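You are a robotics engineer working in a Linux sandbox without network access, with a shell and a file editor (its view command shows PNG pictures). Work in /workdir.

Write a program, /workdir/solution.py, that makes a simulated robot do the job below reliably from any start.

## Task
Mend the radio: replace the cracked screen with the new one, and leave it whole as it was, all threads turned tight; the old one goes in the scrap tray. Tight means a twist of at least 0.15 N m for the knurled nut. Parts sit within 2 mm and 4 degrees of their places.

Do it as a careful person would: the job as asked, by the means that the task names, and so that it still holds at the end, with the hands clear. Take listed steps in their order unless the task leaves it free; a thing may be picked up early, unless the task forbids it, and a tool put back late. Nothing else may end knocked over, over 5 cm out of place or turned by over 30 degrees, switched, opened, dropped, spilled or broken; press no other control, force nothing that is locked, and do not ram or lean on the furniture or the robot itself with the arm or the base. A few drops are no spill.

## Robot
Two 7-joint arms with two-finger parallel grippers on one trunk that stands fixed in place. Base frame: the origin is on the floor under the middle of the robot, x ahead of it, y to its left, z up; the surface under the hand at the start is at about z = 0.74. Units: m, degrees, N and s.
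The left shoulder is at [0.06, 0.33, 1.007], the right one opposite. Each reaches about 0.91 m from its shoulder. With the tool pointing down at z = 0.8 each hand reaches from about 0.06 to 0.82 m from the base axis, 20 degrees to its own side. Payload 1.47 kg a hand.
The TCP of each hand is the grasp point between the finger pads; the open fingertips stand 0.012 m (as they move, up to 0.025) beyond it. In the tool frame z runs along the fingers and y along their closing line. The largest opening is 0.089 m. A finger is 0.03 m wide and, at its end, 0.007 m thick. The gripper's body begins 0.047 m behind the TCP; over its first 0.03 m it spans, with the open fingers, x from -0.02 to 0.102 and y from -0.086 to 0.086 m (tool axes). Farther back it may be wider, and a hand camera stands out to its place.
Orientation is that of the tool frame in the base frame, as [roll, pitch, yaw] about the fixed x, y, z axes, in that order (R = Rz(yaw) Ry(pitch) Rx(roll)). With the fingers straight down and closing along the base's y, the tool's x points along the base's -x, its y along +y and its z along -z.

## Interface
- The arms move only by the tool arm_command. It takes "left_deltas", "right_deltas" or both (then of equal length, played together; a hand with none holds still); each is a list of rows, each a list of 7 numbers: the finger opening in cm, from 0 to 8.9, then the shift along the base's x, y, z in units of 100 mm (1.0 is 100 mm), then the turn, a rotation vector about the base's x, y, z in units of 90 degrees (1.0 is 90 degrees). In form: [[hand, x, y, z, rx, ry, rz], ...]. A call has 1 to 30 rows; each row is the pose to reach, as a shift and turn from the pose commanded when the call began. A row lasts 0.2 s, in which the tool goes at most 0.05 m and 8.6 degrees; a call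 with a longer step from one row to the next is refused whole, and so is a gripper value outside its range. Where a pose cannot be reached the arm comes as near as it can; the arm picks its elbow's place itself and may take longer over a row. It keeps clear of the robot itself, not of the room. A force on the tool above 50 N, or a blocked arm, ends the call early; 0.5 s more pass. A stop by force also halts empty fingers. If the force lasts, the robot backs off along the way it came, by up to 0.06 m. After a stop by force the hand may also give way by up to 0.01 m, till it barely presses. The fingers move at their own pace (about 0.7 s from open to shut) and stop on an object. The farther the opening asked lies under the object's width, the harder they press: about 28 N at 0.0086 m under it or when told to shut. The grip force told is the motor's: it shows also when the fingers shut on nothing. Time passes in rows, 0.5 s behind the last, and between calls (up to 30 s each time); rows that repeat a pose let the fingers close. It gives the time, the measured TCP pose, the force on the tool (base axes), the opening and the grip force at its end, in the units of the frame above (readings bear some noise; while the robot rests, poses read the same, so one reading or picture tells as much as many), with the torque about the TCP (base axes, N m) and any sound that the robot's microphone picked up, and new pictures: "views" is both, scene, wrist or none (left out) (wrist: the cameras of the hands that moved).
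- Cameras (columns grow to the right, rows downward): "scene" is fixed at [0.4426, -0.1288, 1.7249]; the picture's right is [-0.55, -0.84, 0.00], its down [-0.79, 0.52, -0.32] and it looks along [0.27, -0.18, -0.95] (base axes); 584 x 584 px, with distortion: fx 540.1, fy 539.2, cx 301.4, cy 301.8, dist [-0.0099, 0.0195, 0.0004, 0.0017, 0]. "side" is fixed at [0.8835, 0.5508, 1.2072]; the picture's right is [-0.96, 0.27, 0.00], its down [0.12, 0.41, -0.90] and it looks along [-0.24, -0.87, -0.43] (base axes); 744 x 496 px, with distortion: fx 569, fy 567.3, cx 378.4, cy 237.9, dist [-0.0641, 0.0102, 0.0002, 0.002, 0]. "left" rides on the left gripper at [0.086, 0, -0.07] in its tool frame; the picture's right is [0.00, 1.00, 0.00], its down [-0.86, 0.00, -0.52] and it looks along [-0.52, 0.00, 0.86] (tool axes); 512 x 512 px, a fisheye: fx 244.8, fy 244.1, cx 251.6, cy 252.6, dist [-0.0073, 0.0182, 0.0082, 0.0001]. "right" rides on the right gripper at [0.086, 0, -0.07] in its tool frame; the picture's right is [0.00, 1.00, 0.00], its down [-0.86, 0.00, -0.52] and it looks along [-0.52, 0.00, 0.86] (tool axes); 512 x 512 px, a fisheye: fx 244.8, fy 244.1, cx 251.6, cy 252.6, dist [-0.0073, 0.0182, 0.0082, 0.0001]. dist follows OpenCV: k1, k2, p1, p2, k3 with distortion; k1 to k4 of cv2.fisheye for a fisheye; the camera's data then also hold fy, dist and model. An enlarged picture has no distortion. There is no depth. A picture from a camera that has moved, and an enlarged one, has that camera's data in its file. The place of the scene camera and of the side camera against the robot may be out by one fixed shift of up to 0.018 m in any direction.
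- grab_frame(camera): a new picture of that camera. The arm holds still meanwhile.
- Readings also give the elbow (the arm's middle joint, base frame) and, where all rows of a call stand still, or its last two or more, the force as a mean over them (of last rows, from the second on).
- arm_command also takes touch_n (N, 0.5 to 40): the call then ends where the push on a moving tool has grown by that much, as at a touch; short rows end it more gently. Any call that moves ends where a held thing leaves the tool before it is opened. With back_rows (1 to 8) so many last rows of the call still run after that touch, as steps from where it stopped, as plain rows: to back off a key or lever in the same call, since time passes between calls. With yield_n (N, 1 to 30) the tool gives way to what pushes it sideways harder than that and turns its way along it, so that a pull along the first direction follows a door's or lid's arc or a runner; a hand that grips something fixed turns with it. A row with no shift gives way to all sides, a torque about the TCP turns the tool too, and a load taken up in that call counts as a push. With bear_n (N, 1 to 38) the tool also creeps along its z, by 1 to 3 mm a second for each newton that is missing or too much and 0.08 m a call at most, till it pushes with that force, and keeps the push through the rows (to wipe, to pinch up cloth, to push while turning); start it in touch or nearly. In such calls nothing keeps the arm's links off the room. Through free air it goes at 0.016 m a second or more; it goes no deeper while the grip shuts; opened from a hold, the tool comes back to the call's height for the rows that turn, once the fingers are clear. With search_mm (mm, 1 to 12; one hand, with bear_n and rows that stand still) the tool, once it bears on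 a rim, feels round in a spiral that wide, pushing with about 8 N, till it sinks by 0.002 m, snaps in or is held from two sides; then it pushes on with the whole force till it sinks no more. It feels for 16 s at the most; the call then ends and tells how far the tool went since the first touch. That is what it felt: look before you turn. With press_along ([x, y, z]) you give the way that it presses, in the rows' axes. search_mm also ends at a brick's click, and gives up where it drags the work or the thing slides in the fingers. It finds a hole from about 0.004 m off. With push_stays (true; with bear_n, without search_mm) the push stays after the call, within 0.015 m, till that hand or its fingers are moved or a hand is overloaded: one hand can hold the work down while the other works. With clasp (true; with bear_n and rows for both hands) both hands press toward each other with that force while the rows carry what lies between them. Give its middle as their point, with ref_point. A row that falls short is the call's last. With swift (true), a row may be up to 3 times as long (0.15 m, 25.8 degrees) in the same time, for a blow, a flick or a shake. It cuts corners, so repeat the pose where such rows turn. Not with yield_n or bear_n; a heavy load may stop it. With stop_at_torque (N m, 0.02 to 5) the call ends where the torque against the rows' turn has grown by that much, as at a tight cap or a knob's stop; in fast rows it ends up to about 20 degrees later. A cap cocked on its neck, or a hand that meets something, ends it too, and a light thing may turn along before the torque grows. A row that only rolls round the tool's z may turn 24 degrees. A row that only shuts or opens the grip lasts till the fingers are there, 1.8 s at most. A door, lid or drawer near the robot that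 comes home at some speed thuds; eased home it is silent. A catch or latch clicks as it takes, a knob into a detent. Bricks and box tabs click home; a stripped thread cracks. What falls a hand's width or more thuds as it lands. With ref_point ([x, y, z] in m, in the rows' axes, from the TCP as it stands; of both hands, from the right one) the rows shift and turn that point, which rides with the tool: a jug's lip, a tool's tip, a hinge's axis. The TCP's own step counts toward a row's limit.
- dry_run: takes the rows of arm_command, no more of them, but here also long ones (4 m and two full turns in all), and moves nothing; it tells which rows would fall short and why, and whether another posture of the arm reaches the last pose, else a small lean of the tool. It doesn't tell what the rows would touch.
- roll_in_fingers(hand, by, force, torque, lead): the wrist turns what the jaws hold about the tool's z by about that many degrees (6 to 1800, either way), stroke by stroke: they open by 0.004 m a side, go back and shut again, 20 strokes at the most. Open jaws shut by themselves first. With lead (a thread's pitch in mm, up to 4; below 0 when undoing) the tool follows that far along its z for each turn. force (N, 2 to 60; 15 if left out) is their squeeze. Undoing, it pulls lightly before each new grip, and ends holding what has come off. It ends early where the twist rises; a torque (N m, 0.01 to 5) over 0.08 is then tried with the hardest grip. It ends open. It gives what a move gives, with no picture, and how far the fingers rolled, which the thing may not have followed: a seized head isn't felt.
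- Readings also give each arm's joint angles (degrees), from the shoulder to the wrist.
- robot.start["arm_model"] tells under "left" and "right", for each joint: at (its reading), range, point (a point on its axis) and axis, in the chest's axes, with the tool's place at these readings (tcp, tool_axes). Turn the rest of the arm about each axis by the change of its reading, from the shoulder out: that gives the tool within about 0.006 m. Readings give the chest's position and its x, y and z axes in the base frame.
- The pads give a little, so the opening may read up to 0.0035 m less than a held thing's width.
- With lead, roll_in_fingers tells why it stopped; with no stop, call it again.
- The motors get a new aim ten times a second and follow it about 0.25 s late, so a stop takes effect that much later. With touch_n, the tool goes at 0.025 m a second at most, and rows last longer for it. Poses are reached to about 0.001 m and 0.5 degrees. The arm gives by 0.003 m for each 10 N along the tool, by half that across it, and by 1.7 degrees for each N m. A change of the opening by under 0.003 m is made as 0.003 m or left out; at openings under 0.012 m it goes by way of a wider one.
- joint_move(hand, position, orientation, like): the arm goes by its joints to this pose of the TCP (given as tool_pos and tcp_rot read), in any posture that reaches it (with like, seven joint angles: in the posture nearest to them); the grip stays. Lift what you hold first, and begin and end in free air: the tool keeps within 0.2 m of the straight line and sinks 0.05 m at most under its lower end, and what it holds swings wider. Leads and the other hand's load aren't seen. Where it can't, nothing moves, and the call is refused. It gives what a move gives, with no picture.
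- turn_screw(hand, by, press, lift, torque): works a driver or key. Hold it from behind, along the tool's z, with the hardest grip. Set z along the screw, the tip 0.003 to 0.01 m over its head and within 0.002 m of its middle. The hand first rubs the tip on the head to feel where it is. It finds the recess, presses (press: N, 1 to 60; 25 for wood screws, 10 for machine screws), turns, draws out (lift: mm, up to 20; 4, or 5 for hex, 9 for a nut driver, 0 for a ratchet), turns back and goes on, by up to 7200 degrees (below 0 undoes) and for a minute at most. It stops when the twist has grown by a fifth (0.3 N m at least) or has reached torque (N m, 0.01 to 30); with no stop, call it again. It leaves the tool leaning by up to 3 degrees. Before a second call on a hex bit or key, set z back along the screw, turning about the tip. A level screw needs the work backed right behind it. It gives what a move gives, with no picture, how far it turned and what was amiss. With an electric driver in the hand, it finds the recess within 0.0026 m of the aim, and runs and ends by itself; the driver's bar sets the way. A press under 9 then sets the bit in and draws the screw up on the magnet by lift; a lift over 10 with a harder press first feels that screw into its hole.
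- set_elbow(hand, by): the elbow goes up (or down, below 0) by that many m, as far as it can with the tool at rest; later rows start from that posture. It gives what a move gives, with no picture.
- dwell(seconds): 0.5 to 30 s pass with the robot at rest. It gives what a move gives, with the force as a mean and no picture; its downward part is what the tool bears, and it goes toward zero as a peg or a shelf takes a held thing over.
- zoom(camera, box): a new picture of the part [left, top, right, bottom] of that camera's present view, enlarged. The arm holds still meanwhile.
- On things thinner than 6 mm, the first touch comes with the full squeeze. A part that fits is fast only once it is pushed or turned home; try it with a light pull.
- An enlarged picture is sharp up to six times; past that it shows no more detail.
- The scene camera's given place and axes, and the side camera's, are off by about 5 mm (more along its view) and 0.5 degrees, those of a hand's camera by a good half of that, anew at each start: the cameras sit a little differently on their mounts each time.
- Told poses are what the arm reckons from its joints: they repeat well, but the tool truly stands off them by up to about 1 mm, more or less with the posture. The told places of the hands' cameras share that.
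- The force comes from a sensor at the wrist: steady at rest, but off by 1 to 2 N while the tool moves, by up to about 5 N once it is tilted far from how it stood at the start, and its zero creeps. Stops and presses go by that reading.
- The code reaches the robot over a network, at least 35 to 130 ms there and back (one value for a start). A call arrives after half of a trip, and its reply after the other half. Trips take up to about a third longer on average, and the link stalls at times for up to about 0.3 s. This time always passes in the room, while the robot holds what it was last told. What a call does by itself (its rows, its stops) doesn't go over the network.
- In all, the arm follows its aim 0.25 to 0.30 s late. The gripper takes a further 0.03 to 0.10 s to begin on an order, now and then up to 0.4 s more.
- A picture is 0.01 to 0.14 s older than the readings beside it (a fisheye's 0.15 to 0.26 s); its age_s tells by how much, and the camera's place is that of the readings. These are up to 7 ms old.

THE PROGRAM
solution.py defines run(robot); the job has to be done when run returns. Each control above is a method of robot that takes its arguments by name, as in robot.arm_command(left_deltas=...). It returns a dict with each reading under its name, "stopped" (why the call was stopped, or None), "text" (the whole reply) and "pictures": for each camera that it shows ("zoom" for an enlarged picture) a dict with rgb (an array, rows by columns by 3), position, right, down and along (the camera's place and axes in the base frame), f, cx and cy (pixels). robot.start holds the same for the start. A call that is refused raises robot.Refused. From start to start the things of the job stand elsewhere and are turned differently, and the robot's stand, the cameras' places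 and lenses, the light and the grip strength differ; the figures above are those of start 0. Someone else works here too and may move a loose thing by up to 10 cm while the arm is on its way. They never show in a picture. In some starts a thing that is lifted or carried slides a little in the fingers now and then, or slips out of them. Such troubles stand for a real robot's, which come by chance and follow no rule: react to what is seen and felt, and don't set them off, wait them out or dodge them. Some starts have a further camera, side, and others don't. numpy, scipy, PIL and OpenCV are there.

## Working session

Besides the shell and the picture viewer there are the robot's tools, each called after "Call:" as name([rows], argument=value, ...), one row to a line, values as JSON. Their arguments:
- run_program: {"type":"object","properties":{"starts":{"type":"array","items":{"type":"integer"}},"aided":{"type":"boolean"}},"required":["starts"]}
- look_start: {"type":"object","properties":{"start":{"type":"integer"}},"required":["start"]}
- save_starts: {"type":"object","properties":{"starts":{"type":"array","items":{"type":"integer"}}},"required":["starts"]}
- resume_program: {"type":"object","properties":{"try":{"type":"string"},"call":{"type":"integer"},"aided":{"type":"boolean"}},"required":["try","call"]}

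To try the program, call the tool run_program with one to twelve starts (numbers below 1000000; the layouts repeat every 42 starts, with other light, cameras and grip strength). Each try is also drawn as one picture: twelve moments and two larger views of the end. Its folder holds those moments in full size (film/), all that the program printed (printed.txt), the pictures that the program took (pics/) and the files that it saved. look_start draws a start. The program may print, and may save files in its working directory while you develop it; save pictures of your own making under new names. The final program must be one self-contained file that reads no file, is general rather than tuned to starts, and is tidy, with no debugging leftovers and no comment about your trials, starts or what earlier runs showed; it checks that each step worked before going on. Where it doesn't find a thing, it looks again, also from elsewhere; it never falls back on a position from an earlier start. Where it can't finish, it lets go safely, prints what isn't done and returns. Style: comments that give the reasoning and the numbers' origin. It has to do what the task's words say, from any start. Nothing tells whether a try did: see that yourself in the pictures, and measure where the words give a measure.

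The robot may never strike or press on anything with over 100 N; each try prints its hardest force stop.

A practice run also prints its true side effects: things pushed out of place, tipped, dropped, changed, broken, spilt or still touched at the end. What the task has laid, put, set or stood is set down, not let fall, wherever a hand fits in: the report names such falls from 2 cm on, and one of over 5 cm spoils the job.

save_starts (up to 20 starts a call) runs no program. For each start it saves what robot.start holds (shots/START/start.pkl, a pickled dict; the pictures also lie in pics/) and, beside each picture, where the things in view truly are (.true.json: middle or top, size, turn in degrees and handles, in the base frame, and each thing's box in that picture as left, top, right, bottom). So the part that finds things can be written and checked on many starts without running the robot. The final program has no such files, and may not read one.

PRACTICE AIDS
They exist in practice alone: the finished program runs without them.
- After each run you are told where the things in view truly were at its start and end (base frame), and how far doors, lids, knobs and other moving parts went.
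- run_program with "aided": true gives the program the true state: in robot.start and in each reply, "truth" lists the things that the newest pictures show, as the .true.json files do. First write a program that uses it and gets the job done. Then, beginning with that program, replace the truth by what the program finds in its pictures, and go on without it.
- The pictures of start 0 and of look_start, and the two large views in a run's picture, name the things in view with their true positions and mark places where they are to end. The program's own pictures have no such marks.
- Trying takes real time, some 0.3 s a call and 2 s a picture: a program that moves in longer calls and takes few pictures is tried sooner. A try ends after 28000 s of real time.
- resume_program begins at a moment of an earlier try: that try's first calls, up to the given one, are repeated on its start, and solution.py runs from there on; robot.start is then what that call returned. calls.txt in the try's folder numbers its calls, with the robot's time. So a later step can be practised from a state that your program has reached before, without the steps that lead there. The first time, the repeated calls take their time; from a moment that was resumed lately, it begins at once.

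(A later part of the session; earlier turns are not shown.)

Call:
run_program(starts=[101,102,103,104,105,107,108,109,110,111,112,113])

```text
start 101: the program ran to its end; ended at 742 s after 446 calls; force stops 0; side effects: none; picture: runs/030_start101/film.png
truly, at the start (base frame, m): radio body middle [0.51, -0.165, 0.773], turned -84.0 degrees; new screen middle [0.677, -0.177, 0.749], turned 171.0 degrees; screen frame middle [0.445, -0.173, 0.775], turned -84.0 degrees; face plate middle [0.491, -0.167, 0.783], turned -84.0 degrees; knurled nut middle [0.434, -0.11, 0.789], turned -84.0 degrees; knurled nut middle [0.448, -0.237, 0.789], turned -84.0 degrees; cracked screen middle [0.445, -0.173, 0.77], turned -84.0 degrees; scrap top [0.612, 0.133, 0.744], turned -125.0 degrees; scrap tray middle [0.612, 0.133, 0.752], turned -125.0 degrees
truly, at the end (base frame, m): radio body middle [0.51, -0.166, 0.773], turned -83.0 degrees; new screen middle [0.445, -0.174, 0.77], turned 97.0 degrees; screen frame middle [0.445, -0.173, 0.775], turned -83.0 degrees; face plate middle [0.491, -0.168, 0.783], turned -83.0 degrees; knurled nut middle [0.433, -0.11, 0.789], turned -50.0 degrees; knurled nut middle [0.448, -0.237, 0.789], turned -31.0 degrees; cracked screen middle [0.611, 0.133, 0.753], turned 160.0 degrees; scrap top [0.612, 0.133, 0.744], turned -125.0 degrees
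the radio is mended
END clock 741.6 calls 446

start 102: the program ran to its end; ended at 755 s after 459 calls; force stops 0; side effects: none; picture: runs/030_start102/film.png
truly, at the start (base frame, m): radio body middle [0.768, -0.245, 0.773], turned -96.0 degrees; new screen middle [0.564, -0.001, 0.749], turned 128.0 degrees; screen frame middle [0.703, -0.238, 0.775], turned -96.0 degrees; face plate middle [0.749, -0.243, 0.783], turned -96.0 degrees; knurled nut middle [0.706, -0.174, 0.789], turned -96.0 degrees; knurled nut middle [0.692, -0.301, 0.789], turned -96.0 degrees; cracked screen middle [0.703, -0.238, 0.77], turned -96.0 degrees; scrap top [0.779, 0.001, 0.744], turned -69.0 degrees
truly, at the end (base frame, m): radio body middle [0.766, -0.246, 0.773], turned -97.0 degrees; new screen middle [0.701, -0.237, 0.77], turned 83.0 degrees; screen frame middle [0.702, -0.237, 0.775], turned -97.0 degrees; face plate middle [0.747, -0.243, 0.783], turned -97.0 degrees; knurled nut middle [0.705, -0.174, 0.789], turned -31.0 degrees; knurled nut middle [0.689, -0.301, 0.789], turned -48.0 degrees; cracked screen middle [0.779, 0.001, 0.753], turned 155.0 degrees; scrap top [0.779, 0.001, 0.744], turned -69.0 degrees
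the radio is mended
END clock 754.5 calls 459

start 103: the program ran to its end; ended at 717 s after 434 calls; force stops 0; side effects: none; picture: runs/030_start103/film.png
truly, at the start (base frame, m): radio body middle [0.656, -0.178, 0.773], turned -20.0 degrees; new screen middle [0.489, -0.252, 0.749], turned -123.0 degrees; screen frame middle [0.634, -0.24, 0.775], turned -20.0 degrees; face plate middle [0.649, -0.196, 0.783], turned -20.0 degrees; knurled nut middle [0.572, -0.222, 0.789], turned -20.0 degrees; knurled nut middle [0.693, -0.265, 0.789], turned -20.0 degrees; cracked screen middle [0.634, -0.24, 0.77], turned -20.0 degrees; scrap top [0.561, 0.049, 0.744], turned -121.0 degrees; scrap tray middle [0.561, 0.049, 0.752], turned -121.0 degrees
truly, at the end (base frame, m): radio body middle [0.655, -0.178, 0.773], turned -21.0 degrees; new screen middle [0.632, -0.24, 0.77], turned 159.0 degrees; screen frame middle [0.631, -0.24, 0.775], turned -21.0 degrees; face plate middle [0.647, -0.197, 0.783], turned -21.0 degrees; knurled nut middle [0.57, -0.221, 0.789], turned 46.0 degrees; knurled nut middle [0.689, -0.266, 0.789], turned 41.0 degrees; cracked screen middle [0.561, 0.048, 0.753], turned 37.0 degrees; scrap top [0.561, 0.049, 0.744], turned -121.0 degrees
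the radio is mended
END clock 716.7 calls 434

start 104: the program ran to its end; ended at 751 s after 453 calls; force stops 0; side effects: none; picture: runs/030_start104/film.png
truly, at the start (base frame, m): radio body middle [0.665, -0.214, 0.773], turned -114.0 degrees; new screen middle [0.578, -0.001, 0.749], turned -99.0 degrees; screen frame middle [0.605, -0.187, 0.775], turned -114.0 degrees; face plate middle [0.647, -0.206, 0.783], turned -114.0 degrees; knurled nut middle [0.628, -0.127, 0.789], turned -114.0 degrees; knurled nut middle [0.575, -0.244, 0.789], turned -114.0 degrees; cracked screen middle [0.605, -0.187, 0.77], turned -114.0 degrees; scrap top [0.746, 0.1, 0.744], turned -74.0 degrees; scrap tray middle [0.746, 0.1, 0.752], turned -74.0 degrees
truly, at the end (base frame, m): radio body middle [0.663, -0.215, 0.773], turned -115.0 degrees; new screen middle [0.604, -0.186, 0.77], turned -115.0 degrees; screen frame middle [0.605, -0.186, 0.775], turned -115.0 degrees; face plate middle [0.646, -0.206, 0.783], turned -115.0 degrees; knurled nut middle [0.628, -0.127, 0.789], turned -30.0 degrees; knurled nut middle [0.573, -0.243, 0.789], turned -77.0 degrees; cracked screen middle [0.746, 0.1, 0.753], turned 162.0 degrees; scrap top [0.746, 0.1, 0.744], turned -74.0 degrees
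the radio is mended
END clock 751.0 calls 453

start 105: the program ran to its end; ended at 784 s after 475 calls; force stops 0; side effects: none; picture: runs/030_start105/film.png
truly, at the start (base frame, m): radio body middle [0.659, -0.319, 0.773], turned -150.0 degrees; new screen middle [0.73, -0.084, 0.749], turned -38.0 degrees; screen frame middle [0.626, -0.262, 0.775], turned -150.0 degrees; face plate middle [0.649, -0.302, 0.783], turned -150.0 degrees; knurled nut middle [0.679, -0.227, 0.789], turned -150.0 degrees; knurled nut middle [0.568, -0.291, 0.789], turned -150.0 degrees; cracked screen middle [0.626, -0.262, 0.77], turned -150.0 degrees; scrap top [0.664, 0.074, 0.744], turned -83.0 degrees; scrap tray middle [0.664, 0.074, 0.752], turned -83.0 degrees
truly, at the end (base frame, m): radio body middle [0.657, -0.318, 0.773], turned -150.0 degrees; new screen middle [0.625, -0.261, 0.77], turned 30.0 degrees; screen frame middle [0.624, -0.261, 0.775], turned -150.0 degrees; face plate middle [0.647, -0.3, 0.783], turned -150.0 degrees; knurled nut middle [0.678, -0.225, 0.789], turned -100.0 degrees; knurled nut middle [0.567, -0.289, 0.789], turned -92.0 degrees; cracked screen middle [0.662, 0.073, 0.753], turned 157.0 degrees; scrap top [0.664, 0.074, 0.744], turned -83.0 degrees
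fit the new screen: the fingers did not shut on the new screen
the radio is mended
END clock 784.2 calls 475

start 107: the program ran to its end; ended at 728 s after 439 calls; force stops 0; side effects: none; picture: runs/030_start107/film.png
truly, at the start (base frame, m): radio body middle [0.707, -0.343, 0.773], turned -71.0 degrees; new screen middle [0.689, -0.149, 0.749], turned 144.0 degrees; screen frame middle [0.645, -0.364, 0.775], turned -71.0 degrees; face plate middle [0.688, -0.349, 0.783], turned -71.0 degrees; knurled nut middle [0.62, -0.305, 0.789], turned -71.0 degrees; knurled nut middle [0.662, -0.426, 0.789], turned -71.0 degrees; cracked screen middle [0.645, -0.364, 0.77], turned -71.0 degrees; scrap top [0.611, 0.016, 0.744], turned 153.0 degrees; scrap tray middle [0.611, 0.016, 0.752], turned 153.0 degrees
truly, at the end (base frame, m): radio body middle [0.709, -0.344, 0.773], turned -72.0 degrees; new screen middle [0.646, -0.364, 0.77], turned 108.0 degrees; screen frame middle [0.647, -0.364, 0.775], turned -72.0 degrees; face plate middle [0.691, -0.351, 0.783], turned -72.0 degrees; knurled nut middle [0.623, -0.305, 0.789], turned -37.0 degrees; knurled nut middle [0.662, -0.426, 0.789], turned -8.0 degrees; cracked screen middle [0.611, 0.015, 0.753], turned 32.0 degrees; scrap top [0.611, 0.016, 0.744], turned 153.0 degrees
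the radio is mended
END clock 727.7 calls 439

start 108: the program ran to its end; ended at 798 s after 467 calls; force stops 0; side effects: none; picture: runs/030_start108/film.png
truly, at the start (base frame, m): radio body middle [0.54, -0.145, 0.773], turned -60.0 degrees; new screen middle [0.635, 0.014, 0.749], turned -7.0 degrees; screen frame middle [0.483, -0.178, 0.775], turned -60.0 degrees; face plate middle [0.523, -0.155, 0.783], turned -60.0 degrees; knurled nut middle [0.447, -0.124, 0.789], turned -60.0 degrees; knurled nut middle [0.511, -0.235, 0.789], turned -60.0 degrees; cracked screen middle [0.483, -0.178, 0.77], turned -60.0 degrees; scrap top [0.569, 0.172, 0.744], turned -104.0 degrees; scrap tray middle [0.569, 0.172, 0.752], turned -104.0 degrees
truly, at the end (base frame, m): radio body middle [0.54, -0.144, 0.773], turned -60.0 degrees; new screen middle [0.483, -0.176, 0.77], turned -60.0 degrees; screen frame middle [0.483, -0.176, 0.775], turned -60.0 degrees; face plate middle [0.523, -0.153, 0.783], turned -61.0 degrees; knurled nut middle [0.447, -0.123, 0.789], turned -2.0 degrees; knurled nut middle [0.51, -0.234, 0.789], turned -21.0 degrees; cracked screen middle [0.568, 0.172, 0.753], turned -17.0 degrees; scrap top [0.569, 0.172, 0.744], turned -104.0 degrees
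put the cracked screen in the scrap tray: the fingers did not shut on the cracked screen
the radio is mended
END clock 797.7 calls 467

start 109: the program ran to its end; ended at 747 s after 468 calls; force stops 0; side effects: none; picture: runs/030_start109/film.png
truly, at the start (base frame, m): radio body middle [0.504, -0.098, 0.773], turned -160.0 degrees; new screen middle [0.618, 0.135, 0.749], turned 80.0 degrees; screen frame middle [0.481, -0.036, 0.775], turned -160.0 degrees; face plate middle [0.497, -0.079, 0.783], turned -160.0 degrees; knurled nut middle [0.54, -0.01, 0.789], turned -160.0 degrees; knurled nut middle [0.42, -0.055, 0.789], turned -160.0 degrees; cracked screen middle [0.481, -0.036, 0.77], turned -160.0 degrees; scrap top [0.475, 0.138, 0.744], turned -63.0 degrees; scrap tray middle [0.475, 0.138, 0.752], turned -63.0 degrees
truly, at the end (base frame, m): radio body middle [0.505, -0.099, 0.773], turned -160.0 degrees; new screen middle [0.484, -0.037, 0.77], turned 20.0 degrees; screen frame middle [0.484, -0.037, 0.775], turned -161.0 degrees; face plate middle [0.499, -0.08, 0.783], turned -160.0 degrees; knurled nut middle [0.542, -0.012, 0.789], turned -90.0 degrees; knurled nut middle [0.422, -0.055, 0.789], turned -118.0 degrees; cracked screen middle [0.473, 0.138, 0.753], turned -132.0 degrees; scrap top [0.475, 0.138, 0.744], turned -63.0 degrees
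screw the right nut on tight: the fingers did not shut on the right nut
the radio is mended
END clock 746.5 calls 468

start 110: the program ran to its end; ended at 768 s after 459 calls; force stops 0; side effects: none; picture: runs/030_start110/film.png
truly, at the start (base frame, m): radio body middle [0.786, -0.213, 0.773], turned -88.0 degrees; new screen middle [0.625, -0.166, 0.749], turned 50.0 degrees; screen frame middle [0.72, -0.215, 0.775], turned -88.0 degrees; face plate middle [0.766, -0.213, 0.783], turned -88.0 degrees; knurled nut middle [0.714, -0.151, 0.789], turned -88.0 degrees; knurled nut middle [0.719, -0.279, 0.789], turned -88.0 degrees; cracked screen middle [0.72, -0.215, 0.77], turned -88.0 degrees; scrap top [0.654, 0.013, 0.744], turned -159.0 degrees; scrap tray middle [0.654, 0.013, 0.752], turned -159.0 degrees
truly, at the end (base frame, m): radio body middle [0.785, -0.212, 0.773], turned -88.0 degrees; new screen middle [0.72, -0.215, 0.77], turned 92.0 degrees; screen frame middle [0.72, -0.214, 0.775], turned -88.0 degrees; face plate middle [0.766, -0.213, 0.783], turned -88.0 degrees; knurled nut middle [0.713, -0.151, 0.789], turned -40.0 degrees; knurled nut middle [0.718, -0.279, 0.789], turned -25.0 degrees; cracked screen middle [0.653, 0.015, 0.753], turned 153.0 degrees; scrap top [0.654, 0.013, 0.744], turned -159.0 degrees
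fit the screen frame: the fingers did not shut on the screen frame
the radio is mended
END clock 768.0 calls 459

start 111: the program ran to its end; ended at 728 s after 445 calls; force stops 0; side effects: none; picture: runs/030_start111/film.png
truly, at the start (base frame, m): radio body middle [0.602, -0.112, 0.773], turned -90.0 degrees; new screen middle [0.392, -0.078, 0.749], turned -72.0 degrees; screen frame middle [0.536, -0.113, 0.775], turned -90.0 degrees; face plate middle [0.582, -0.113, 0.783], turned -90.0 degrees; knurled nut middle [0.532, -0.049, 0.789], turned -90.0 degrees; knurled nut middle [0.533, -0.177, 0.789], turned -90.0 degrees; cracked screen middle [0.536, -0.113, 0.77], turned -90.0 degrees; scrap top [0.544, 0.168, 0.744], turned -72.0 degrees; scrap tray middle [0.544, 0.168, 0.752], turned -72.0 degrees; leaflet middle [0.862, -0.131, 0.873], turned -101.0 degrees
truly, at the end (base frame, m): radio body middle [0.6, -0.112, 0.773], turned -90.0 degrees; new screen middle [0.534, -0.112, 0.77], turned -90.0 degrees; screen frame middle [0.535, -0.112, 0.775], turned -90.0 degrees; face plate middle [0.581, -0.112, 0.783], turned -90.0 degrees; knurled nut middle [0.53, -0.048, 0.789], turned -29.0 degrees; knurled nut middle [0.53, -0.176, 0.789], turned -48.0 degrees; cracked screen middle [0.543, 0.168, 0.753], turned 162.0 degrees; scrap top [0.544, 0.168, 0.744], turned -72.0 degrees
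the radio is mended
END clock 727.9 calls 445

start 112: the program ran to its end; ended at 815 s after 485 calls; force stops 0; side effects: none; picture: runs/030_start112/film.png
truly, at the start (base frame, m): radio body middle [0.741, -0.132, 0.773], turned -100.0 degrees; new screen middle [0.659, 0.046, 0.749], turned -86.0 degrees; screen frame middle [0.677, -0.12, 0.775], turned -100.0 degrees; face plate middle [0.722, -0.129, 0.783], turned -100.0 degrees; knurled nut middle [0.684, -0.057, 0.789], turned -100.0 degrees; knurled nut middle [0.661, -0.183, 0.789], turned -100.0 degrees; cracked screen middle [0.677, -0.12, 0.77], turned -100.0 degrees; scrap top [0.825, 0.155, 0.744], turned -110.0 degrees
truly, at the end (base frame, m): radio body middle [0.741, -0.132, 0.773], turned -100.0 degrees; new screen middle [0.676, -0.12, 0.77], turned -100.0 degrees; screen frame middle [0.677, -0.119, 0.775], turned -101.0 degrees; face plate middle [0.722, -0.128, 0.783], turned -100.0 degrees; knurled nut middle [0.683, -0.056, 0.789], turned -44.0 degrees; knurled nut middle [0.66, -0.182, 0.789], turned -36.0 degrees; cracked screen middle [0.826, 0.155, 0.753], turned 167.0 degrees; scrap top [0.825, 0.155, 0.744], turned -110.0 degrees
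the radio is mended
END clock 815.0 calls 485

start 113: the program ran to its end; ended at 752 s after 448 calls; force stops 0; side effects: none; picture: runs/030_start113/film.png
truly, at the start (base frame, m): radio body middle [0.648, -0.089, 0.773], turned -123.0 degrees; new screen middle [0.534, 0.125, 0.749], turned 78.0 degrees; screen frame middle [0.593, -0.053, 0.775], turned -123.0 degrees; face plate middle [0.632, -0.078, 0.783], turned -123.0 degrees; knurled nut middle [0.625, 0.003, 0.789], turned -123.0 degrees; knurled nut middle [0.555, -0.104, 0.789], turned -123.0 degrees; cracked screen middle [0.593, -0.053, 0.77], turned -123.0 degrees; scrap top [0.609, 0.292, 0.744], turned -61.0 degrees; scrap tray middle [0.609, 0.292, 0.752], turned -61.0 degrees
truly, at the end (base frame, m): radio body middle [0.648, -0.088, 0.773], turned -124.0 degrees; new screen middle [0.594, -0.051, 0.77], turned 56.0 degrees; screen frame middle [0.594, -0.051, 0.775], turned -124.0 degrees; face plate middle [0.632, -0.077, 0.783], turned -124.0 degrees; knurled nut middle [0.626, 0.004, 0.789], turned -76.0 degrees; knurled nut middle [0.554, -0.101, 0.789], turned -71.0 degrees; cracked screen middle [0.608, 0.291, 0.753], turned 176.0 degrees; scrap top [0.609, 0.292, 0.744], turned -61.0 degrees; scrap tray middle [0.609, 0.292, 0.752], turned -61.0 degrees
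the radio is mended
END clock 751.5 calls 448
```

```bash
cd /workdir && for s in 105 108 109 110; do echo == $s; n=$(grep -n "did not shut" runs/030_start$s/log.txt | head -1 | cut -d: -f1); sed -n "$((n-8)),$((n+14))p" runs/030_start$s/log.txt | cut -c1-200; done; cat dev/scr.py dev/scr3.py
```

```text
== 105
    [ 388.7 #228] r move 9 [  4.9   58.7  203.75 -57.03  -0.05   0.11  17.34]  -> [691.2 -98.3 848.8] [179.8, 0.0, 20.1] F [0.3, 0.8, -0.2] Mz 0.01 w 0.0487 g 0.2 j 14 48 9 3 | 
  [ 388.7 #229] recog SCREEN ranked<level_fits (729.8 -84.6 737.6 | 0.0 0.0 142.0) d (-0.1 -0.3 -2.4 | 0.0 0.0 -0.0) q 0.98 pic 229
    [ 391.6 #230] r move 11 [  4.9   36.4   15.14  -4.94  -0.75  -5.17 -58.03]  -> [728.3 -83.1 844.5] [-179.9, -4.8, -37.7] F [0.7, 0.0, -0.4] Mz 0.0 w 0.0487 g 0.1 j 22 57 -2 59 | 
  [ 391.6 #231] fit SCREEN confirm<pick (729.5 -84.0 738.0 | 0.0 0.0 142.0) d (0.7 -0.3 0.4 | 0.0 0.0 -0.0) q 1.00 pic 231
    [ 393.1 #232] r move 4 [ 4.9  -0.39  0.57 -0.15 -0.06 -0.03 -0.12]  -> [728.3 -83.1 844.4] [-179.9, -4.8, -37.7] F [0.6, 0.0, -0.3] Mz 0.01 w 0.0487 g 0.0 j 22 57 -2 59 | 
    [ 396.7 #233] r move 15 [  4.9   -0.14   0.12 -73.33  -0.06  -0.03  -0.09] {'touch_n': 5} -> [727.7 -82.7 770.5] [-179.8, -5.2, -38.2] F [0.6, 0.6, 0.1] Mz 0.0 w 0.0487 g 0.1 j 23 62 -3 60 | 
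    [ 397.9 #234] r set_fingers 1 [0. 0. 0. 0. 0. 0. 0.]  -> [727.8 -82.7 770.7] [-179.8, -5.2, -38.2] F [0.0, 0.5, -0.1] Mz 0.0 w 0.0 g 22.3 j 23 62 -3 60 | 
    [ 399.5 #235] r set_fingers 1 [4.9 0.  0.  0.  0.  0.  0. ]  -> [727.8 -82.7 770.7] [-179.8, -5.2, -38.2] F [-0.1, 0.5, -0.1] Mz 0.0 w 0.0496 g 0.2 j 23 62 -3 60 | 
fit the new screen: the fingers did not shut on the new screen
    [ 401.0 #236] r move 5 [ 4.9   0.    0.   73.21  0.    0.    0.  ]  -> [727.5 -82.4 843.2] [-179.9, -5.1, -38.2] F [0.4, 0.8, -0.4] Mz -0.01 w 0.0496 g 0.0 j 23 57 -3 60 | 
    [ 403.6 #237] r move 10 [   4.9   -94.28 -219.73   62.      1.55    4.87   40.72]  -> [ 633.1 -302.5  905.6] [-180.0, 0.1, 2.7] F [0.6, 0.3, -0.4] Mz 0.01 w 0.0496 g 0.1 j 0 23 2 0 | 
  [ 403.6 #238] recog BODY ranked<level_fits (648.3 -301.8 739.9 | 0.0 0.0 -150.1) d (0.3 0.0 -0.1 | 0.0 0.0 -0.1) q 0.89 pic 238
    [ 406.1 #239] r move 9 [  4.9   58.52 204.67 -56.88   0.01  -0.03  17.44]  -> [691.9 -97.6 849.4] [179.9, -0.1, 20.0] F [0.1, 0.3, -0.3] Mz 0.0 w 0.0496 g 0.1 j 15 48 7 3 | 
  [ 406.1 #240] recog SCREEN ranked<level_fits (680.0 -138.8 740.2 | 0.0 0.0 142.0) d (5.2 73.7 0.2 | 0.0 0.0 0.0) q 0.52 pic 240
    [ 408.5 #241] r move 8 [   4.9  -115.67  -42.56  120.88   12.2   -33.16    0.06]  -> [ 576.2 -140.3  969.8] [179.9, -35.6, 20.0] F [0.1, 0.3, -0.3] Mz -0.04 w 0.0496 g 0.0 j 9 -2 10 0 | 
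  [ 408.5 #242] cand SCREEN 0.88(696 -150 740) 0.66(663 75 740) 0.56(877 -241 740) 0.52(880 6 740)
    [ 410.4 #243] r move 5 [  4.9   13.22 -40.79   0.06  -2.94   9.18  -4.39]  -> [ 589.6 -181.3  970. ] [-179.8, -25.7, 15.6] F [0.4, 0.3, -0.5] Mz -0.03 w 0.0496 g 0.0 j 7 0 8 0 | 
  [ 410.4 #244] recog SCREEN ranked<level_fits (697.0 -151.4 736.4 | 0.0 0.0 142.0) d (-0.6 0.0 -3.6 | 0.0 0.0 -2.0) q 1.00 pic 244
    [ 412.4 #245] r move 7 [   4.9    68.96   18.99 -124.61   -7.02   24.79   -0.02]  -> [ 658.7 -162.   845.8] [179.9, -0.1, 15.8] F [0.3, 0.7, -0.1] Mz 0.0 w 0.0496 g 0.0 j 10 36 7 2 | 
  [ 412.4 #246] recog SCREEN ranked<level_fits (696.1 -151.4 737.7 | 0.0 0.0 142.1) d (0.6 0.6 -2.3 | 0.0 0.0 0.0) q 0.93 pic 246
    [ 415.1 #247] r move 10 [  4.9   37.6   10.66  -1.51   0.04   0.02 -53.63]  -> [ 696.2 -151.7  844. ] [-179.9, -0.1, -37.9] F [0.2, 0.4, -0.6] Mz 0.0 w 0.0493 g 0.0 j 17 44 -2 52 | 
  [ 415.1 #248] fit SCREEN confirm<pick (695.6 -150.7 738.4 | 0.0 0.0 142.1) d (0.9 -0.3 0.6 | 0.0 0.0 0.0) q 1.00 pic 248
    [ 416.6 #249] r move 4 [ 4.9  -0.53  0.86  0.   -0.01  0.04 -0.  ]  -> [ 695.7 -150.5  844.5] [-179.9, -0.1, -37.9] F [0.3, 0.4, -0.2] Mz 0.01 w 0.0496 g 0.1 j 17 44 -2 52 | 
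== 108
  [ 342.7 #202] recog SCREEN ranked<level_fits (445.0 59.7 738.0 | 0.0 0.0 -34.9) d (0.1 -0.3 -2.0 | 0.0 0.0 0.1) q 0.99 pic 202
    [ 346.9 #203] r move 17 [   4.9   -86.81 -481.67  201.09    0.09    0.07  -81.  ]  -> [ 329.8 -450.2 1050.3] [-180.0, 0.3, -35.6] F [0.1, 0.6, 0.3] Mz 0.0 w 0.0488 g 0.1 j -28 -36 3 9 | 
    [ 350.5 #204] l move 15 [   4.9   115.14 -390.46 -205.97   -0.04    0.02   81.13]  -> [444.6  59.4 843.9] [180.0, 0.4, -35.0] F [0.1, -0.6, -0.6] Mz 0.01 w 0.0488 g 0.1 j 6 11 29 6 | 
  [ 350.5 #205] fit SCREEN confirm<pick (446.6 59.1 738.3 | 0.0 0.0 -34.8) d (1.7 0.5 0.2 | 0.0 0.0 0.1) q 0.99 pic 205
    [ 352.0 #206] l move 4 [ 4.9   1.75 -0.47  0.03 -0.07 -0.1   0.14]  -> [446.1  59.2 844.3] [179.8, -0.1, -35.1] F [0.3, -0.8, -0.1] Mz 0.0 w 0.0488 g 0.0 j 6 11 29 5 | 
    [ 355.6 #207] l move 15 [  4.9    0.15  -0.02 -73.8    0.07  -0.01   0.09] {'touch_n': 5} -> [446.3  58.9 770.4] [179.8, -0.1, -35.1] F [0.6, -0.6, -0.3] Mz 0.01 w 0.0488 g 0.1 j 9 21 24 11 | 
    [ 356.9 #208] l set_fingers 1 [0. 0. 0. 0. 0. 0. 0.]  -> [446.   59.2 770. ] [179.8, -0.1, -34.6] F [0.3, -1.0, -0.3] Mz 0.02 w 0.0 g 23.1 j 9 21 24 11 | 
    [ 358.1 #209] l set_fingers 1 [4.9 0.  0.  0.  0.  0.  0. ]  -> [446.   59.2 770. ] [179.8, -0.1, -34.6] F [0.3, -0.7, -0.5] Mz 0.01 w 0.0488 g 0.0 j 9 21 24 11 | 
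put the cracked screen in the scrap tray: the fingers did not shut on the cracked screen
    [ 359.7 #210] l move 5 [ 4.9   0.    0.   73.71  0.    0.    0.  ]  -> [446.4  59.3 843.9] [179.8, -0.1, -34.6] F [0.6, -0.9, -0.7] Mz 0.0 w 0.0488 g 0.0 j 6 11 28 6 | 
    [ 363.3 #211] l move 15 [   4.9  -116.6   390.87  206.     -0.      0.     70.67]  -> [ 329.5  450.2 1050. ] [-179.7, 0.0, 35.9] F [0.4, -0.6, -0.4] Mz -0.01 w 0.0488 g 0.1 j -24 -36 0 11 | 
    [ 367.9 #212] r move 20 [   4.9   219.44  603.23 -146.93    0.44   -5.51   80.15]  -> [549.7 153.3 903.8] [179.8, -5.0, 44.6] F [0.1, 0.5, 0.5] Mz -0.01 w 0.0488 g 0.1 j 23 49 36 13 | 
  [ 367.9 #213] recog TRAY ranked<level_fits (569.3 172.3 740.1 | 0.0 0.0 76.0) d (0.2 -0.6 0.1 | 0.0 0.0 -0.0) q 0.90 pic 213
    [ 370.3 #214] r move 8 [   4.9  -131.07 -122.45  -54.35   -3.49    3.58    0.57]  -> [418.4  30.7 848.3] [180.0, 0.2, 45.1] F [0.0, 0.6, 0.2] Mz 0.0 w 0.0488 g 0.2 j 1 22 46 15 | 
  [ 370.3 #215] recog SCREEN ranked<level_fits (500.3 11.4 740.0 | 0.0 0.0 49.3) d (71.4 -8.5 -0.0 | 0.0 0.0 84.1) q 0.11 pic 215
    [ 372.5 #216] r move 7 [  4.9   28.19  28.39 121.21   0.04  -0.04   0.03]  -> [446.4  59.2 970. ] [-180.0, -0.1, 45.1] F [-0.2, 0.5, 0.1] Mz -0.01 w 0.0488 g 0.0 j 4 20 48 11 | 
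  [ 372.5 #217] cand SCREEN 0.67(528 24 740) 0.32(590 -71 740) 0.27(291 35 740) 0.26(416 -88 740)
    [ 374.7 #218] r move 6 [  4.9   52.25 -57.55   0.     6.05  -6.93  -8.06]  -> [498.8   1.4 969.8] [179.9, -9.3, 37.5] F [0.2, 0.5, 0.3] Mz 0.0 w 0.0488 g 0.2 j -5 11 46 7 | 
  [ 374.7 #219] recog SCREEN ranked<level_fits (528.6 23.3 738.0 | 0.0 0.0 146.5) d (-0.4 0.7 -2.0 | 0.0 0.0 2.5) q 0.98 pic 219
    [ 376.9 #220] r move 7 [   4.9    -2.17   -2.3  -122.9    -5.56    7.39   -0.18]  -> [496.1  -0.3 847.1] [179.9, -0.2, 37.0] F [0.0, 0.5, 0.3] Mz 0.0 w 0.0488 g 0.0 j 0 28 40 15 | 
  [ 376.9 #221] recog SCREEN ranked<level_fits (528.4 23.3 738.1 | 0.0 0.0 146.5) d (0.2 0.1 -1.9 | 0.0 0.0 -0.0) q 0.99 pic 221
    [ 381.0 #222] r move 17 [   4.9  -166.47 -449.38  202.94    0.03    0.06  -76.68]  -> [ 330.  -450.3 1050. ] [-179.9, 0.0, -39.6] F [0.3, 0.8, 0.3] Mz 0.0 w 0.0488 g 0.1 j -37 -36 9 9 | 
    [ 384.9 #223] l move 16 [   4.9   198.52 -426.75 -206.     -0.1    -0.    -69.39]  -> [528.2  22.9 843.7] [180.0, 0.2, -33.5] F [0.2, -0.4, -0.6] Mz 0.01 w 0.0488 g 0.1 j 9 27 27 10 | 
== 109
    [ 596.9 #373] r move 9 [   4.15 -201.28   40.83  -78.      0.02   -0.02   21.76]  -> [285.5 -46.5 843.8] [180.0, -0.1, 51.6] F [0.1, -0.2, -0.2] Mz 0.01 w 0.0413 g 0.0 j 25 -9 26 -5 | 
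  [ 596.9 #374] recog NUT ranked<level_fits (309.8 -14.6 740.9 | 0.0 0.0 30.5) d (0.0 0.4 0.9 | 0.0 0.0 0.0) q 1.00 pic 374
    [ 598.6 #375] r move 5 [ 4.15 24.58 31.74  0.06 -0.02  0.02  8.93]  -> [310.4 -15.  843.4] [-179.9, -0.2, 60.4] F [0.0, -0.1, -0.1] Mz 0.01 w 0.0413 g 0.0 j 24 -1 26 -10 | 
  [ 598.6 #376] fit NUT confirm<pick (310.1 -14.7 740.9 | 0.0 0.0 30.5) d (0.2 -0.2 -0.0 | 0.0 0.0 0.0) q 1.00 pic 376
    [ 600.0 #377] r move 4 [ 4.15  0.06  0.05  0.18 -0.07  0.    0.03]  -> [310.4 -15.  844.6] [-179.9, -0.2, 60.4] F [-0.1, -0.1, -0.1] Mz 0.0 w 0.0413 g 0.1 j 24 -1 26 -10 | 
    [ 603.8 #378] r move 16 [  4.15  -0.1    0.09 -75.33  -0.07   0.     0.03] {'touch_n': 5} -> [310.2 -15.3 768.8] [179.9, 0.1, 60.7] F [-0.3, 0.0, 0.1] Mz 0.01 w 0.0413 g 0.1 j 25 11 24 -1 | 
    [ 605.0 #379] r set_fingers 1 [0. 0. 0. 0. 0. 0. 0.]  -> [310.1 -15.3 768.8] [-180.0, 0.1, 60.7] F [-0.4, 0.0, 0.0] Mz 0.01 w 0.0 g 15.5 j 25 11 24 -1 | 
    [ 606.1 #380] r set_fingers 1 [4.15 0.   0.   0.   0.   0.   0.  ]  -> [310.1 -15.3 768.8] [-180.0, 0.1, 60.7] F [-0.3, 0.1, -0.1] Mz 0.01 w 0.0415 g 0.1 j 25 11 24 -1 | 
screw the right nut on tight: the fingers did not shut on the right nut
    [ 607.9 #381] r move 6 [ 4.15  0.    0.   75.15  0.    0.    0.  ]  -> [309.6 -14.4 844.4] [179.9, 0.1, 60.7] F [0.0, 0.0, 0.1] Mz 0.01 w 0.0415 g 0.1 j 24 -1 27 -9 | 
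    [ 610.2 #382] r move 9 [  4.15 175.46 -72.06  78.    -0.     0.   -30.75]  -> [485.4 -86.6 921.9] [-180.0, 0.1, 30.1] F [-0.1, 0.0, -0.1] Mz 0.01 w 0.0415 g 0.2 j 14 6 16 1 | 
  [ 610.2 #383] recog PLATE ranked<level_fits (498.3 -79.3 766.3 | 0.0 0.0 -159.7) d (0.3 -0.1 0.3 | 0.0 0.0 -0.0) q 1.00 pic 383
    [ 612.7 #384] r move 9 [   4.15 -200.28   40.67  -77.97    0.02   -0.02   21.73]  -> [285.3 -46.1 844. ] [179.8, 0.1, 51.6] F [-0.2, -0.1, -0.1] Mz 0.01 w 0.0415 g 0.1 j 25 -9 26 -4 | 
  [ 612.7 #385] recog NUT ranked<level_fits (310.1 -14.7 740.0 | 0.0 0.0 30.5) d (-0.0 0.0 0.0 | 0.0 0.0 0.0) q 0.00 pic 385
    [ 614.8 #386] r move 7 [  4.15  24.83  31.36 126.     0.06   0.03  -0.01]  -> [310.3 -14.4 970.4] [179.9, 0.1, 51.6] F [-0.1, 0.2, 0.1] Mz 0.01 w 0.0415 g 0.1 j 25 -14 24 -5 | 
  [ 614.8 #387] cand NUT 0.92(315 77 740) 0.26(279 -162 740) 0.18(162 -84 740) 0.17(161 -66 740)
    [ 616.8 #388] r move 6 [ 4.15  4.93 91.91 -0.12  0.04  0.01  6.36]  -> [314.9  77.2 970. ] [180.0, 0.0, 58.0] F [0.0, -0.3, -0.2] Mz 0.01 w 0.0415 g 0.1 j 27 2 30 1 | 
  [ 616.8 #389] recog NUT ranked<level_fits (315.2 77.7 740.5 | 0.0 0.0 0.0) d (0.2 0.4 0.5 | 0.0 0.0 0.0) q 1.00 pic 389
    [ 618.9 #390] r move 7 [   4.15  -21.01  -33.51 -125.47    0.     -0.     -0.01]  -> [293.5  43.9 844.4] [180.0, 0.0, 58.0] F [-0.3, 0.1, 0.0] Mz 0.01 w 0.0415 g 0.1 j 28 5 30 3 | 
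  [ 618.9 #391] recog NUT ranked<level_fits (315.6 78.4 741.1 | 0.0 0.0 0.0) d (0.4 0.7 1.1 | 0.0 0.0 0.0) q 1.00 pic 391
    [ 620.5 #392] r move 5 [ 4.15 21.75 34.61 -0.49 -0.    0.    2.03]  -> [315.9  78.5 844.2] [-180.0, 0.0, 60.0] F [-0.1, 0.0, 0.0] Mz 0.01 w 0.0415 g 0.1 j 29 13 29 4 | 
  [ 620.5 #393] fit NUT confirm<pick (315.7 78.2 741.3 | 0.0 0.0 0.0) d (0.1 -0.2 0.2 | 0.0 0.0 0.0) q 1.00 pic 393
    [ 622.0 #394] r move 4 [ 4.15  0.06 -0.24 -0.06 -0.   -0.    0.  ]  -> [315.8  78.5 844.2] [-180.0, 0.0, 60.0] F [0.0, 0.0, -0.2] Mz 0.01 w 0.0415 g 0.1 j 29 13 29 4 | 
== 110
    [ 419.9 #248] r move 11 [   4.9  -259.3   113.55  -60.14   -1.65    4.74   18.85]  -> [ 479.8 -104.5  843.9] [179.8, 0.0, 28.3] F [-0.2, -0.3, -0.1] Mz 0.0 w 0.0488 g 0.0 j 12 11 16 3 | 
  [ 419.9 #249] recog FRAME ranked<level_fits (514.6 -84.7 740.2 | 0.0 0.0 -88.0) d (-0.3 -0.4 0.2 | 0.0 0.0 -0.1) q 1.00 pic 249
    [ 422.8 #250] r move 11 [ 6.2  34.83 19.45  0.03  0.03  0.05 63.74]  -> [514.7 -84.4 843.7] [179.8, 0.0, 91.9] F [-0.2, -0.2, -0.5] Mz 0.0 w 0.0619 g 0.1 j 6 19 23 -56 | 
  [ 422.8 #251] fit FRAME confirm<pick (515.1 -85.1 739.0 | 0.0 0.0 -87.9) d (0.5 0.5 -1.2 | 0.0 0.0 0.0) q 0.97 pic 251
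    [ 424.4 #252] r move 4 [ 6.2   0.49 -0.54  0.09 -0.    0.06  0.08]  -> [515.  -85.3 843.6] [179.7, 0.0, 91.9] F [-0.1, -0.1, -0.3] Mz 0.0 w 0.0619 g 0.1 j 6 19 23 -56 | 
    [ 428.2 #253] r move 16 [  6.2    0.04   0.05 -77.86  -0.     0.09   0.05] {'touch_n': 5} -> [514.9 -84.8 765.6] [179.9, 0.1, 92.4] F [-0.2, -0.4, -0.2] Mz 0.0 w 0.0619 g 0.2 j 8 28 19 -53 | 
    [ 429.5 #254] r set_fingers 1 [0. 0. 0. 0. 0. 0. 0.]  -> [515.1 -85.  766.7] [179.9, 0.0, 92.4] F [-0.5, -0.3, 0.0] Mz 0.0 w 0.0 g 22.0 j 8 28 20 -53 | 
    [ 430.9 #255] r set_fingers 1 [6.2 0.  0.  0.  0.  0.  0. ]  -> [515.2 -85.  766.3] [179.9, 0.0, 92.4] F [-0.3, -0.2, -0.5] Mz -0.01 w 0.0619 g 0.0 j 8 28 20 -53 | 
fit the screen frame: the fingers did not shut on the screen frame
    [ 432.7 #256] r move 6 [ 6.2   0.    0.   77.98  0.    0.    0.  ]  -> [515.  -85.2 844. ] [179.9, 0.0, 92.4] F [-0.6, -0.4, -0.7] Mz 0.0 w 0.0619 g 0.1 j 6 19 23 -56 | 
    [ 436.1 #257] r move 14 [   6.2   223.32 -132.1    60.16    4.23   -3.45  -82.59]  -> [ 738.2 -217.2  904.2] [-180.0, -5.3, 9.7] F [-0.6, -0.3, 0.0] Mz 0.0 w 0.0619 g 0.0 j 7 43 3 1 | 
  [ 436.1 #258] recog BODY ranked<level_fits (765.6 -212.9 739.6 | 0.0 0.0 -88.0) d (0.1 0.4 -0.4 | 0.0 0.0 0.0) q 0.91 pic 258
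    [ 439.1 #259] r move 11 [   6.2  -258.47  113.14  -60.17   -1.66    4.84   18.75]  -> [ 479.7 -104.7  844.2] [-180.0, -0.2, 28.4] F [-0.3, -0.7, -0.4] Mz 0.0 w 0.0619 g 0.1 j 16 11 12 2 | 
  [ 439.1 #260] recog FRAME ranked<level_fits (539.2 -26.9 741.4 | 0.0 0.0 -84.0) d (-57.3 26.2 1.4 | 0.0 0.0 3.9) q 1.00 pic 260
    [ 440.9 #261] r move 5 [ 6.2  25.57 55.95 -0.06 -0.03  0.05  3.99]  -> [505.2 -48.2 843.7] [-179.8, 0.2, 32.2] F [-0.5, -0.5, -0.4] Mz 0.0 w 0.0619 g 0.1 j 19 20 13 4 | 
  [ 440.9 #262] recog FRAME ranked<level_fits (538.6 -27.4 739.2 | 0.0 0.0 -84.0) d (0.3 -0.7 -0.8 | 0.0 0.0 -0.0) q 0.99 pic 262
    [ 443.8 #263] r move 11 [ 6.2  33.23 20.93  0.09  0.03 -0.08 63.73]  -> [538.3 -27.2 844.2] [-179.9, 0.2, 96.0] F [-0.4, -0.1, -0.3] Mz 0.0 w 0.0619 g 0.1 j 12 28 23 -54 | 
  [ 443.8 #264] fit FRAME confirm<pick (539.2 -27.4 738.6 | 0.0 0.0 -84.0) d (0.1 0.6 -0.6 | 0.0 0.0 0.0) q 0.97 pic 264
    [ 445.3 #265] r move 4 [ 6.2   0.72 -0.09 -0.06  0.06 -0.02  0.02]  -> [539.3 -26.8 844.4] [-180.0, 0.2, 96.0] F [-0.5, -0.1, -0.3] Mz -0.01 w 0.0619 g 0.1 j 12 28 23 -54 | 
    [ 449.2 #266] r move 16 [  6.2   -0.02  -0.18 -78.48   0.06   0.01   0.01] {'touch_n': 5} -> [539.7 -27.8 765.6] [-179.9, 0.3, 96.0] F [-0.5, -0.2, -0.1] Mz 0.0 w 0.0619 g 0.1 j 14 36 20 -52 | 
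    [ 450.7 #267] r set_fingers 1 [0. 0. 0. 0. 0. 0. 0.]  -> [539.5 -27.3 765.6] [-179.8, -0.1, 96.0] F [-0.4, -0.2, -0.1] Mz 0.0 w 0.0451 g 27.8 j 13 36 20 -52 | 
    [ 453.4 #268] r move 10 [ 0.    0.    0.   78.36  0.    0.    0.  ]  -> [539.5 -27.9 844. ] [-179.8, -0.2, 95.9] F [-0.1, -0.2, -0.6] Mz 0.0 w 0.0451 g 27.9 j 11 28 23 -54 | 
  [ 453.4 #269] askew FRAME measure_hold<pick (539.6 -27.3 818.2 | 0.0 0.1 -83.6) d (-0.6 0.5 1.2 | 0.0 0.0 0.5) q 0.89 pic 269
import sys,re,glob; sys.path[:0]=['/workdir/dev']
from inhand import *
def cases(name,runs='runs/02[2-9]_*',pat=r'(?:askew|fit) %s (\S+) \(([^)]*)\) d \(([^)]*)\) q (\S+) pic (\d+)'):
    for run in sorted(glob.glob(runs)):
        import os
        f=run+'/log.txt' if os.path.exists(run+'/log.txt') else run+'/printed.txt'
        seen=set()
        for l in open(f):
            m=re.search(pat%name,l)
            if m and m[5] not in seen:
                seen.add(m[5]); yield run[5:],m[1],int(m[5]),load(f'{run}/v{int(m[5]):04d}.pkl'),P(m[2]),P(m[2])@inv(P(m[3])),float(m[4])
if __name__=='__main__':
    ims=[]
    for run,who,n,v,T,T0,q in cases('SCREEN'):
        print(run,who,n,q,((T-T0)[:3,3]*1000))
        if 'measure' in who and (run.endswith('t0') or 'install' in who):
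            im=v.picture['rgb'][...,::-1].copy(); cv2.putText(im,f'{run[-7:]} {n}',(5,25),0,.8,(0,0,255),2); ims.append(cv2.resize(im,(320,320)))
    ims=ims[:20]; ims+=[ims[0]*0]*(-len(ims)%5)
    cv2.imwrite('v/m.png',np.vstack([np.hstack(ims[j:j+5]) for j in range(0,len(ims),5)]))
import sys; sys.path[:0]=['/workdir/dev']
from scr import *
import a_vision as A
def draw(v,sh,T,txt,size=400):
    im=(255*np.clip(v.picture['rgb']/255*1.5,0,1)**.8).astype(np.uint8)[...,::-1].copy()
    pts,ac,fo,c,off=A.match_edges(v,sh,T,MM)
    for p,cc,o in zip(v.project(apply(T,pts)),c,off): cv2.circle(im,tuple(np.round(p*8).astype(int)),10,(0,255,0) if cc>CONTRAST and abs(o)<.6*MM else (0,0,255),-1,cv2.LINE_AA,3)
    cv2.putText(im,txt,(5,25),0,.7,(0,255,255),2); return cv2.resize(im,(size,size),interpolation=cv2.INTER_AREA)
def mont(ims,c):
    ims=list(ims)+[ims[0]*0]*(-len(ims)%c); cv2.imwrite('/workdir/v/m.png',np.vstack([np.hstack(ims[j:j+c]) for j in range(0,len(ims),c)]))
if __name__=='__main__':
  ims=[]
  for run,who,n,v,T,T0,q in cases('SCREEN'):
    if run.endswith('start0') and n==279: H=inv(v.tool)@T
    g=run.endswith('start0') and n>280 and 'measure' in who
    if g: T0=v.tool@H
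    q1,F=fit_askew(v,SCREEN,T0,np.degrees(.8*MM/SCREEN.radius)); q2,F2=max((fit(v,SCREEN,T0,UNTILTED,s) for s in (NEAR,WIDE)),key=lambda f:f[0])
    print(run,who,n,'old %.2f new %.2f plain %.2f'%(q,q1,q2),'d',((F-(T0 if g else T))[:3,3]@v.tool[:3,:3]*1e3),'lean %.1f'%lean(F,T0))
    if g and n in(283,289,306,310,316,337,360,364) or n in(219,276,267,232): ims.append(draw(v,SCREEN,F,f'{run[-3:]} {n} {q1:.2f}'))
  mont(ims[:12],4)
```

```bash
cd /workdir && ls runs/027_start86/t0*.png | tr '\n' ' '; python - <<'EOF'
import glob,cv2,numpy as np
f=sorted(glob.glob('/workdir/runs/027_start86/t0*.png'))[12:24]
ims=[]
for x in f:
    im=cv2.imread(x); im=(255*np.clip(im/255*1.5,0,1)**.8).astype(np.uint8); ims.append(cv2.resize(im,(400,400)))
cv2.imwrite('/workdir/v/m.png',np.vstack([np.hstack(ims[i:i+4]) for i in range(0,12,4)]))
EOF
```

```text
runs/027_start86/t0218.png runs/027_start86/t0220.png runs/027_start86/t0222.png runs/027_start86/t0238.png runs/027_start86/t0240.png runs/027_start86/t0242.png runs/027_start86/t0254.png runs/027_start86/t0256.png runs/027_start86/t0258.png runs/027_start86/t0270.png runs/027_start86/t0272.png runs/027_start86/t0274.png runs/027_start86/t0324.png runs/027_start86/t0326.png runs/027_start86/t0328.png runs/027_start86/t0344.png runs/027_start86/t0346.png runs/027_start86/t0348.png runs/027_start86/t0360.png runs/027_start86/t0362.png runs/027_start86/t0364.png runs/027_start86/t0376.png runs/027_start86/t0378.png runs/027_start86/t0380.png runs/027_start86/t0433.png runs/027_start86/t0435.png runs/027_start86/t0437.png runs/027_start86/t0452.png runs/027_start86/t0454.png runs/027_start86/t0456.png runs/027_start86/t0467.png runs/027_start86/t0469.png runs/027_start86/t0471.png runs/027_start86/t0483.png runs/027_start86/t0485.png runs/027_start86/t0487.png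 
```

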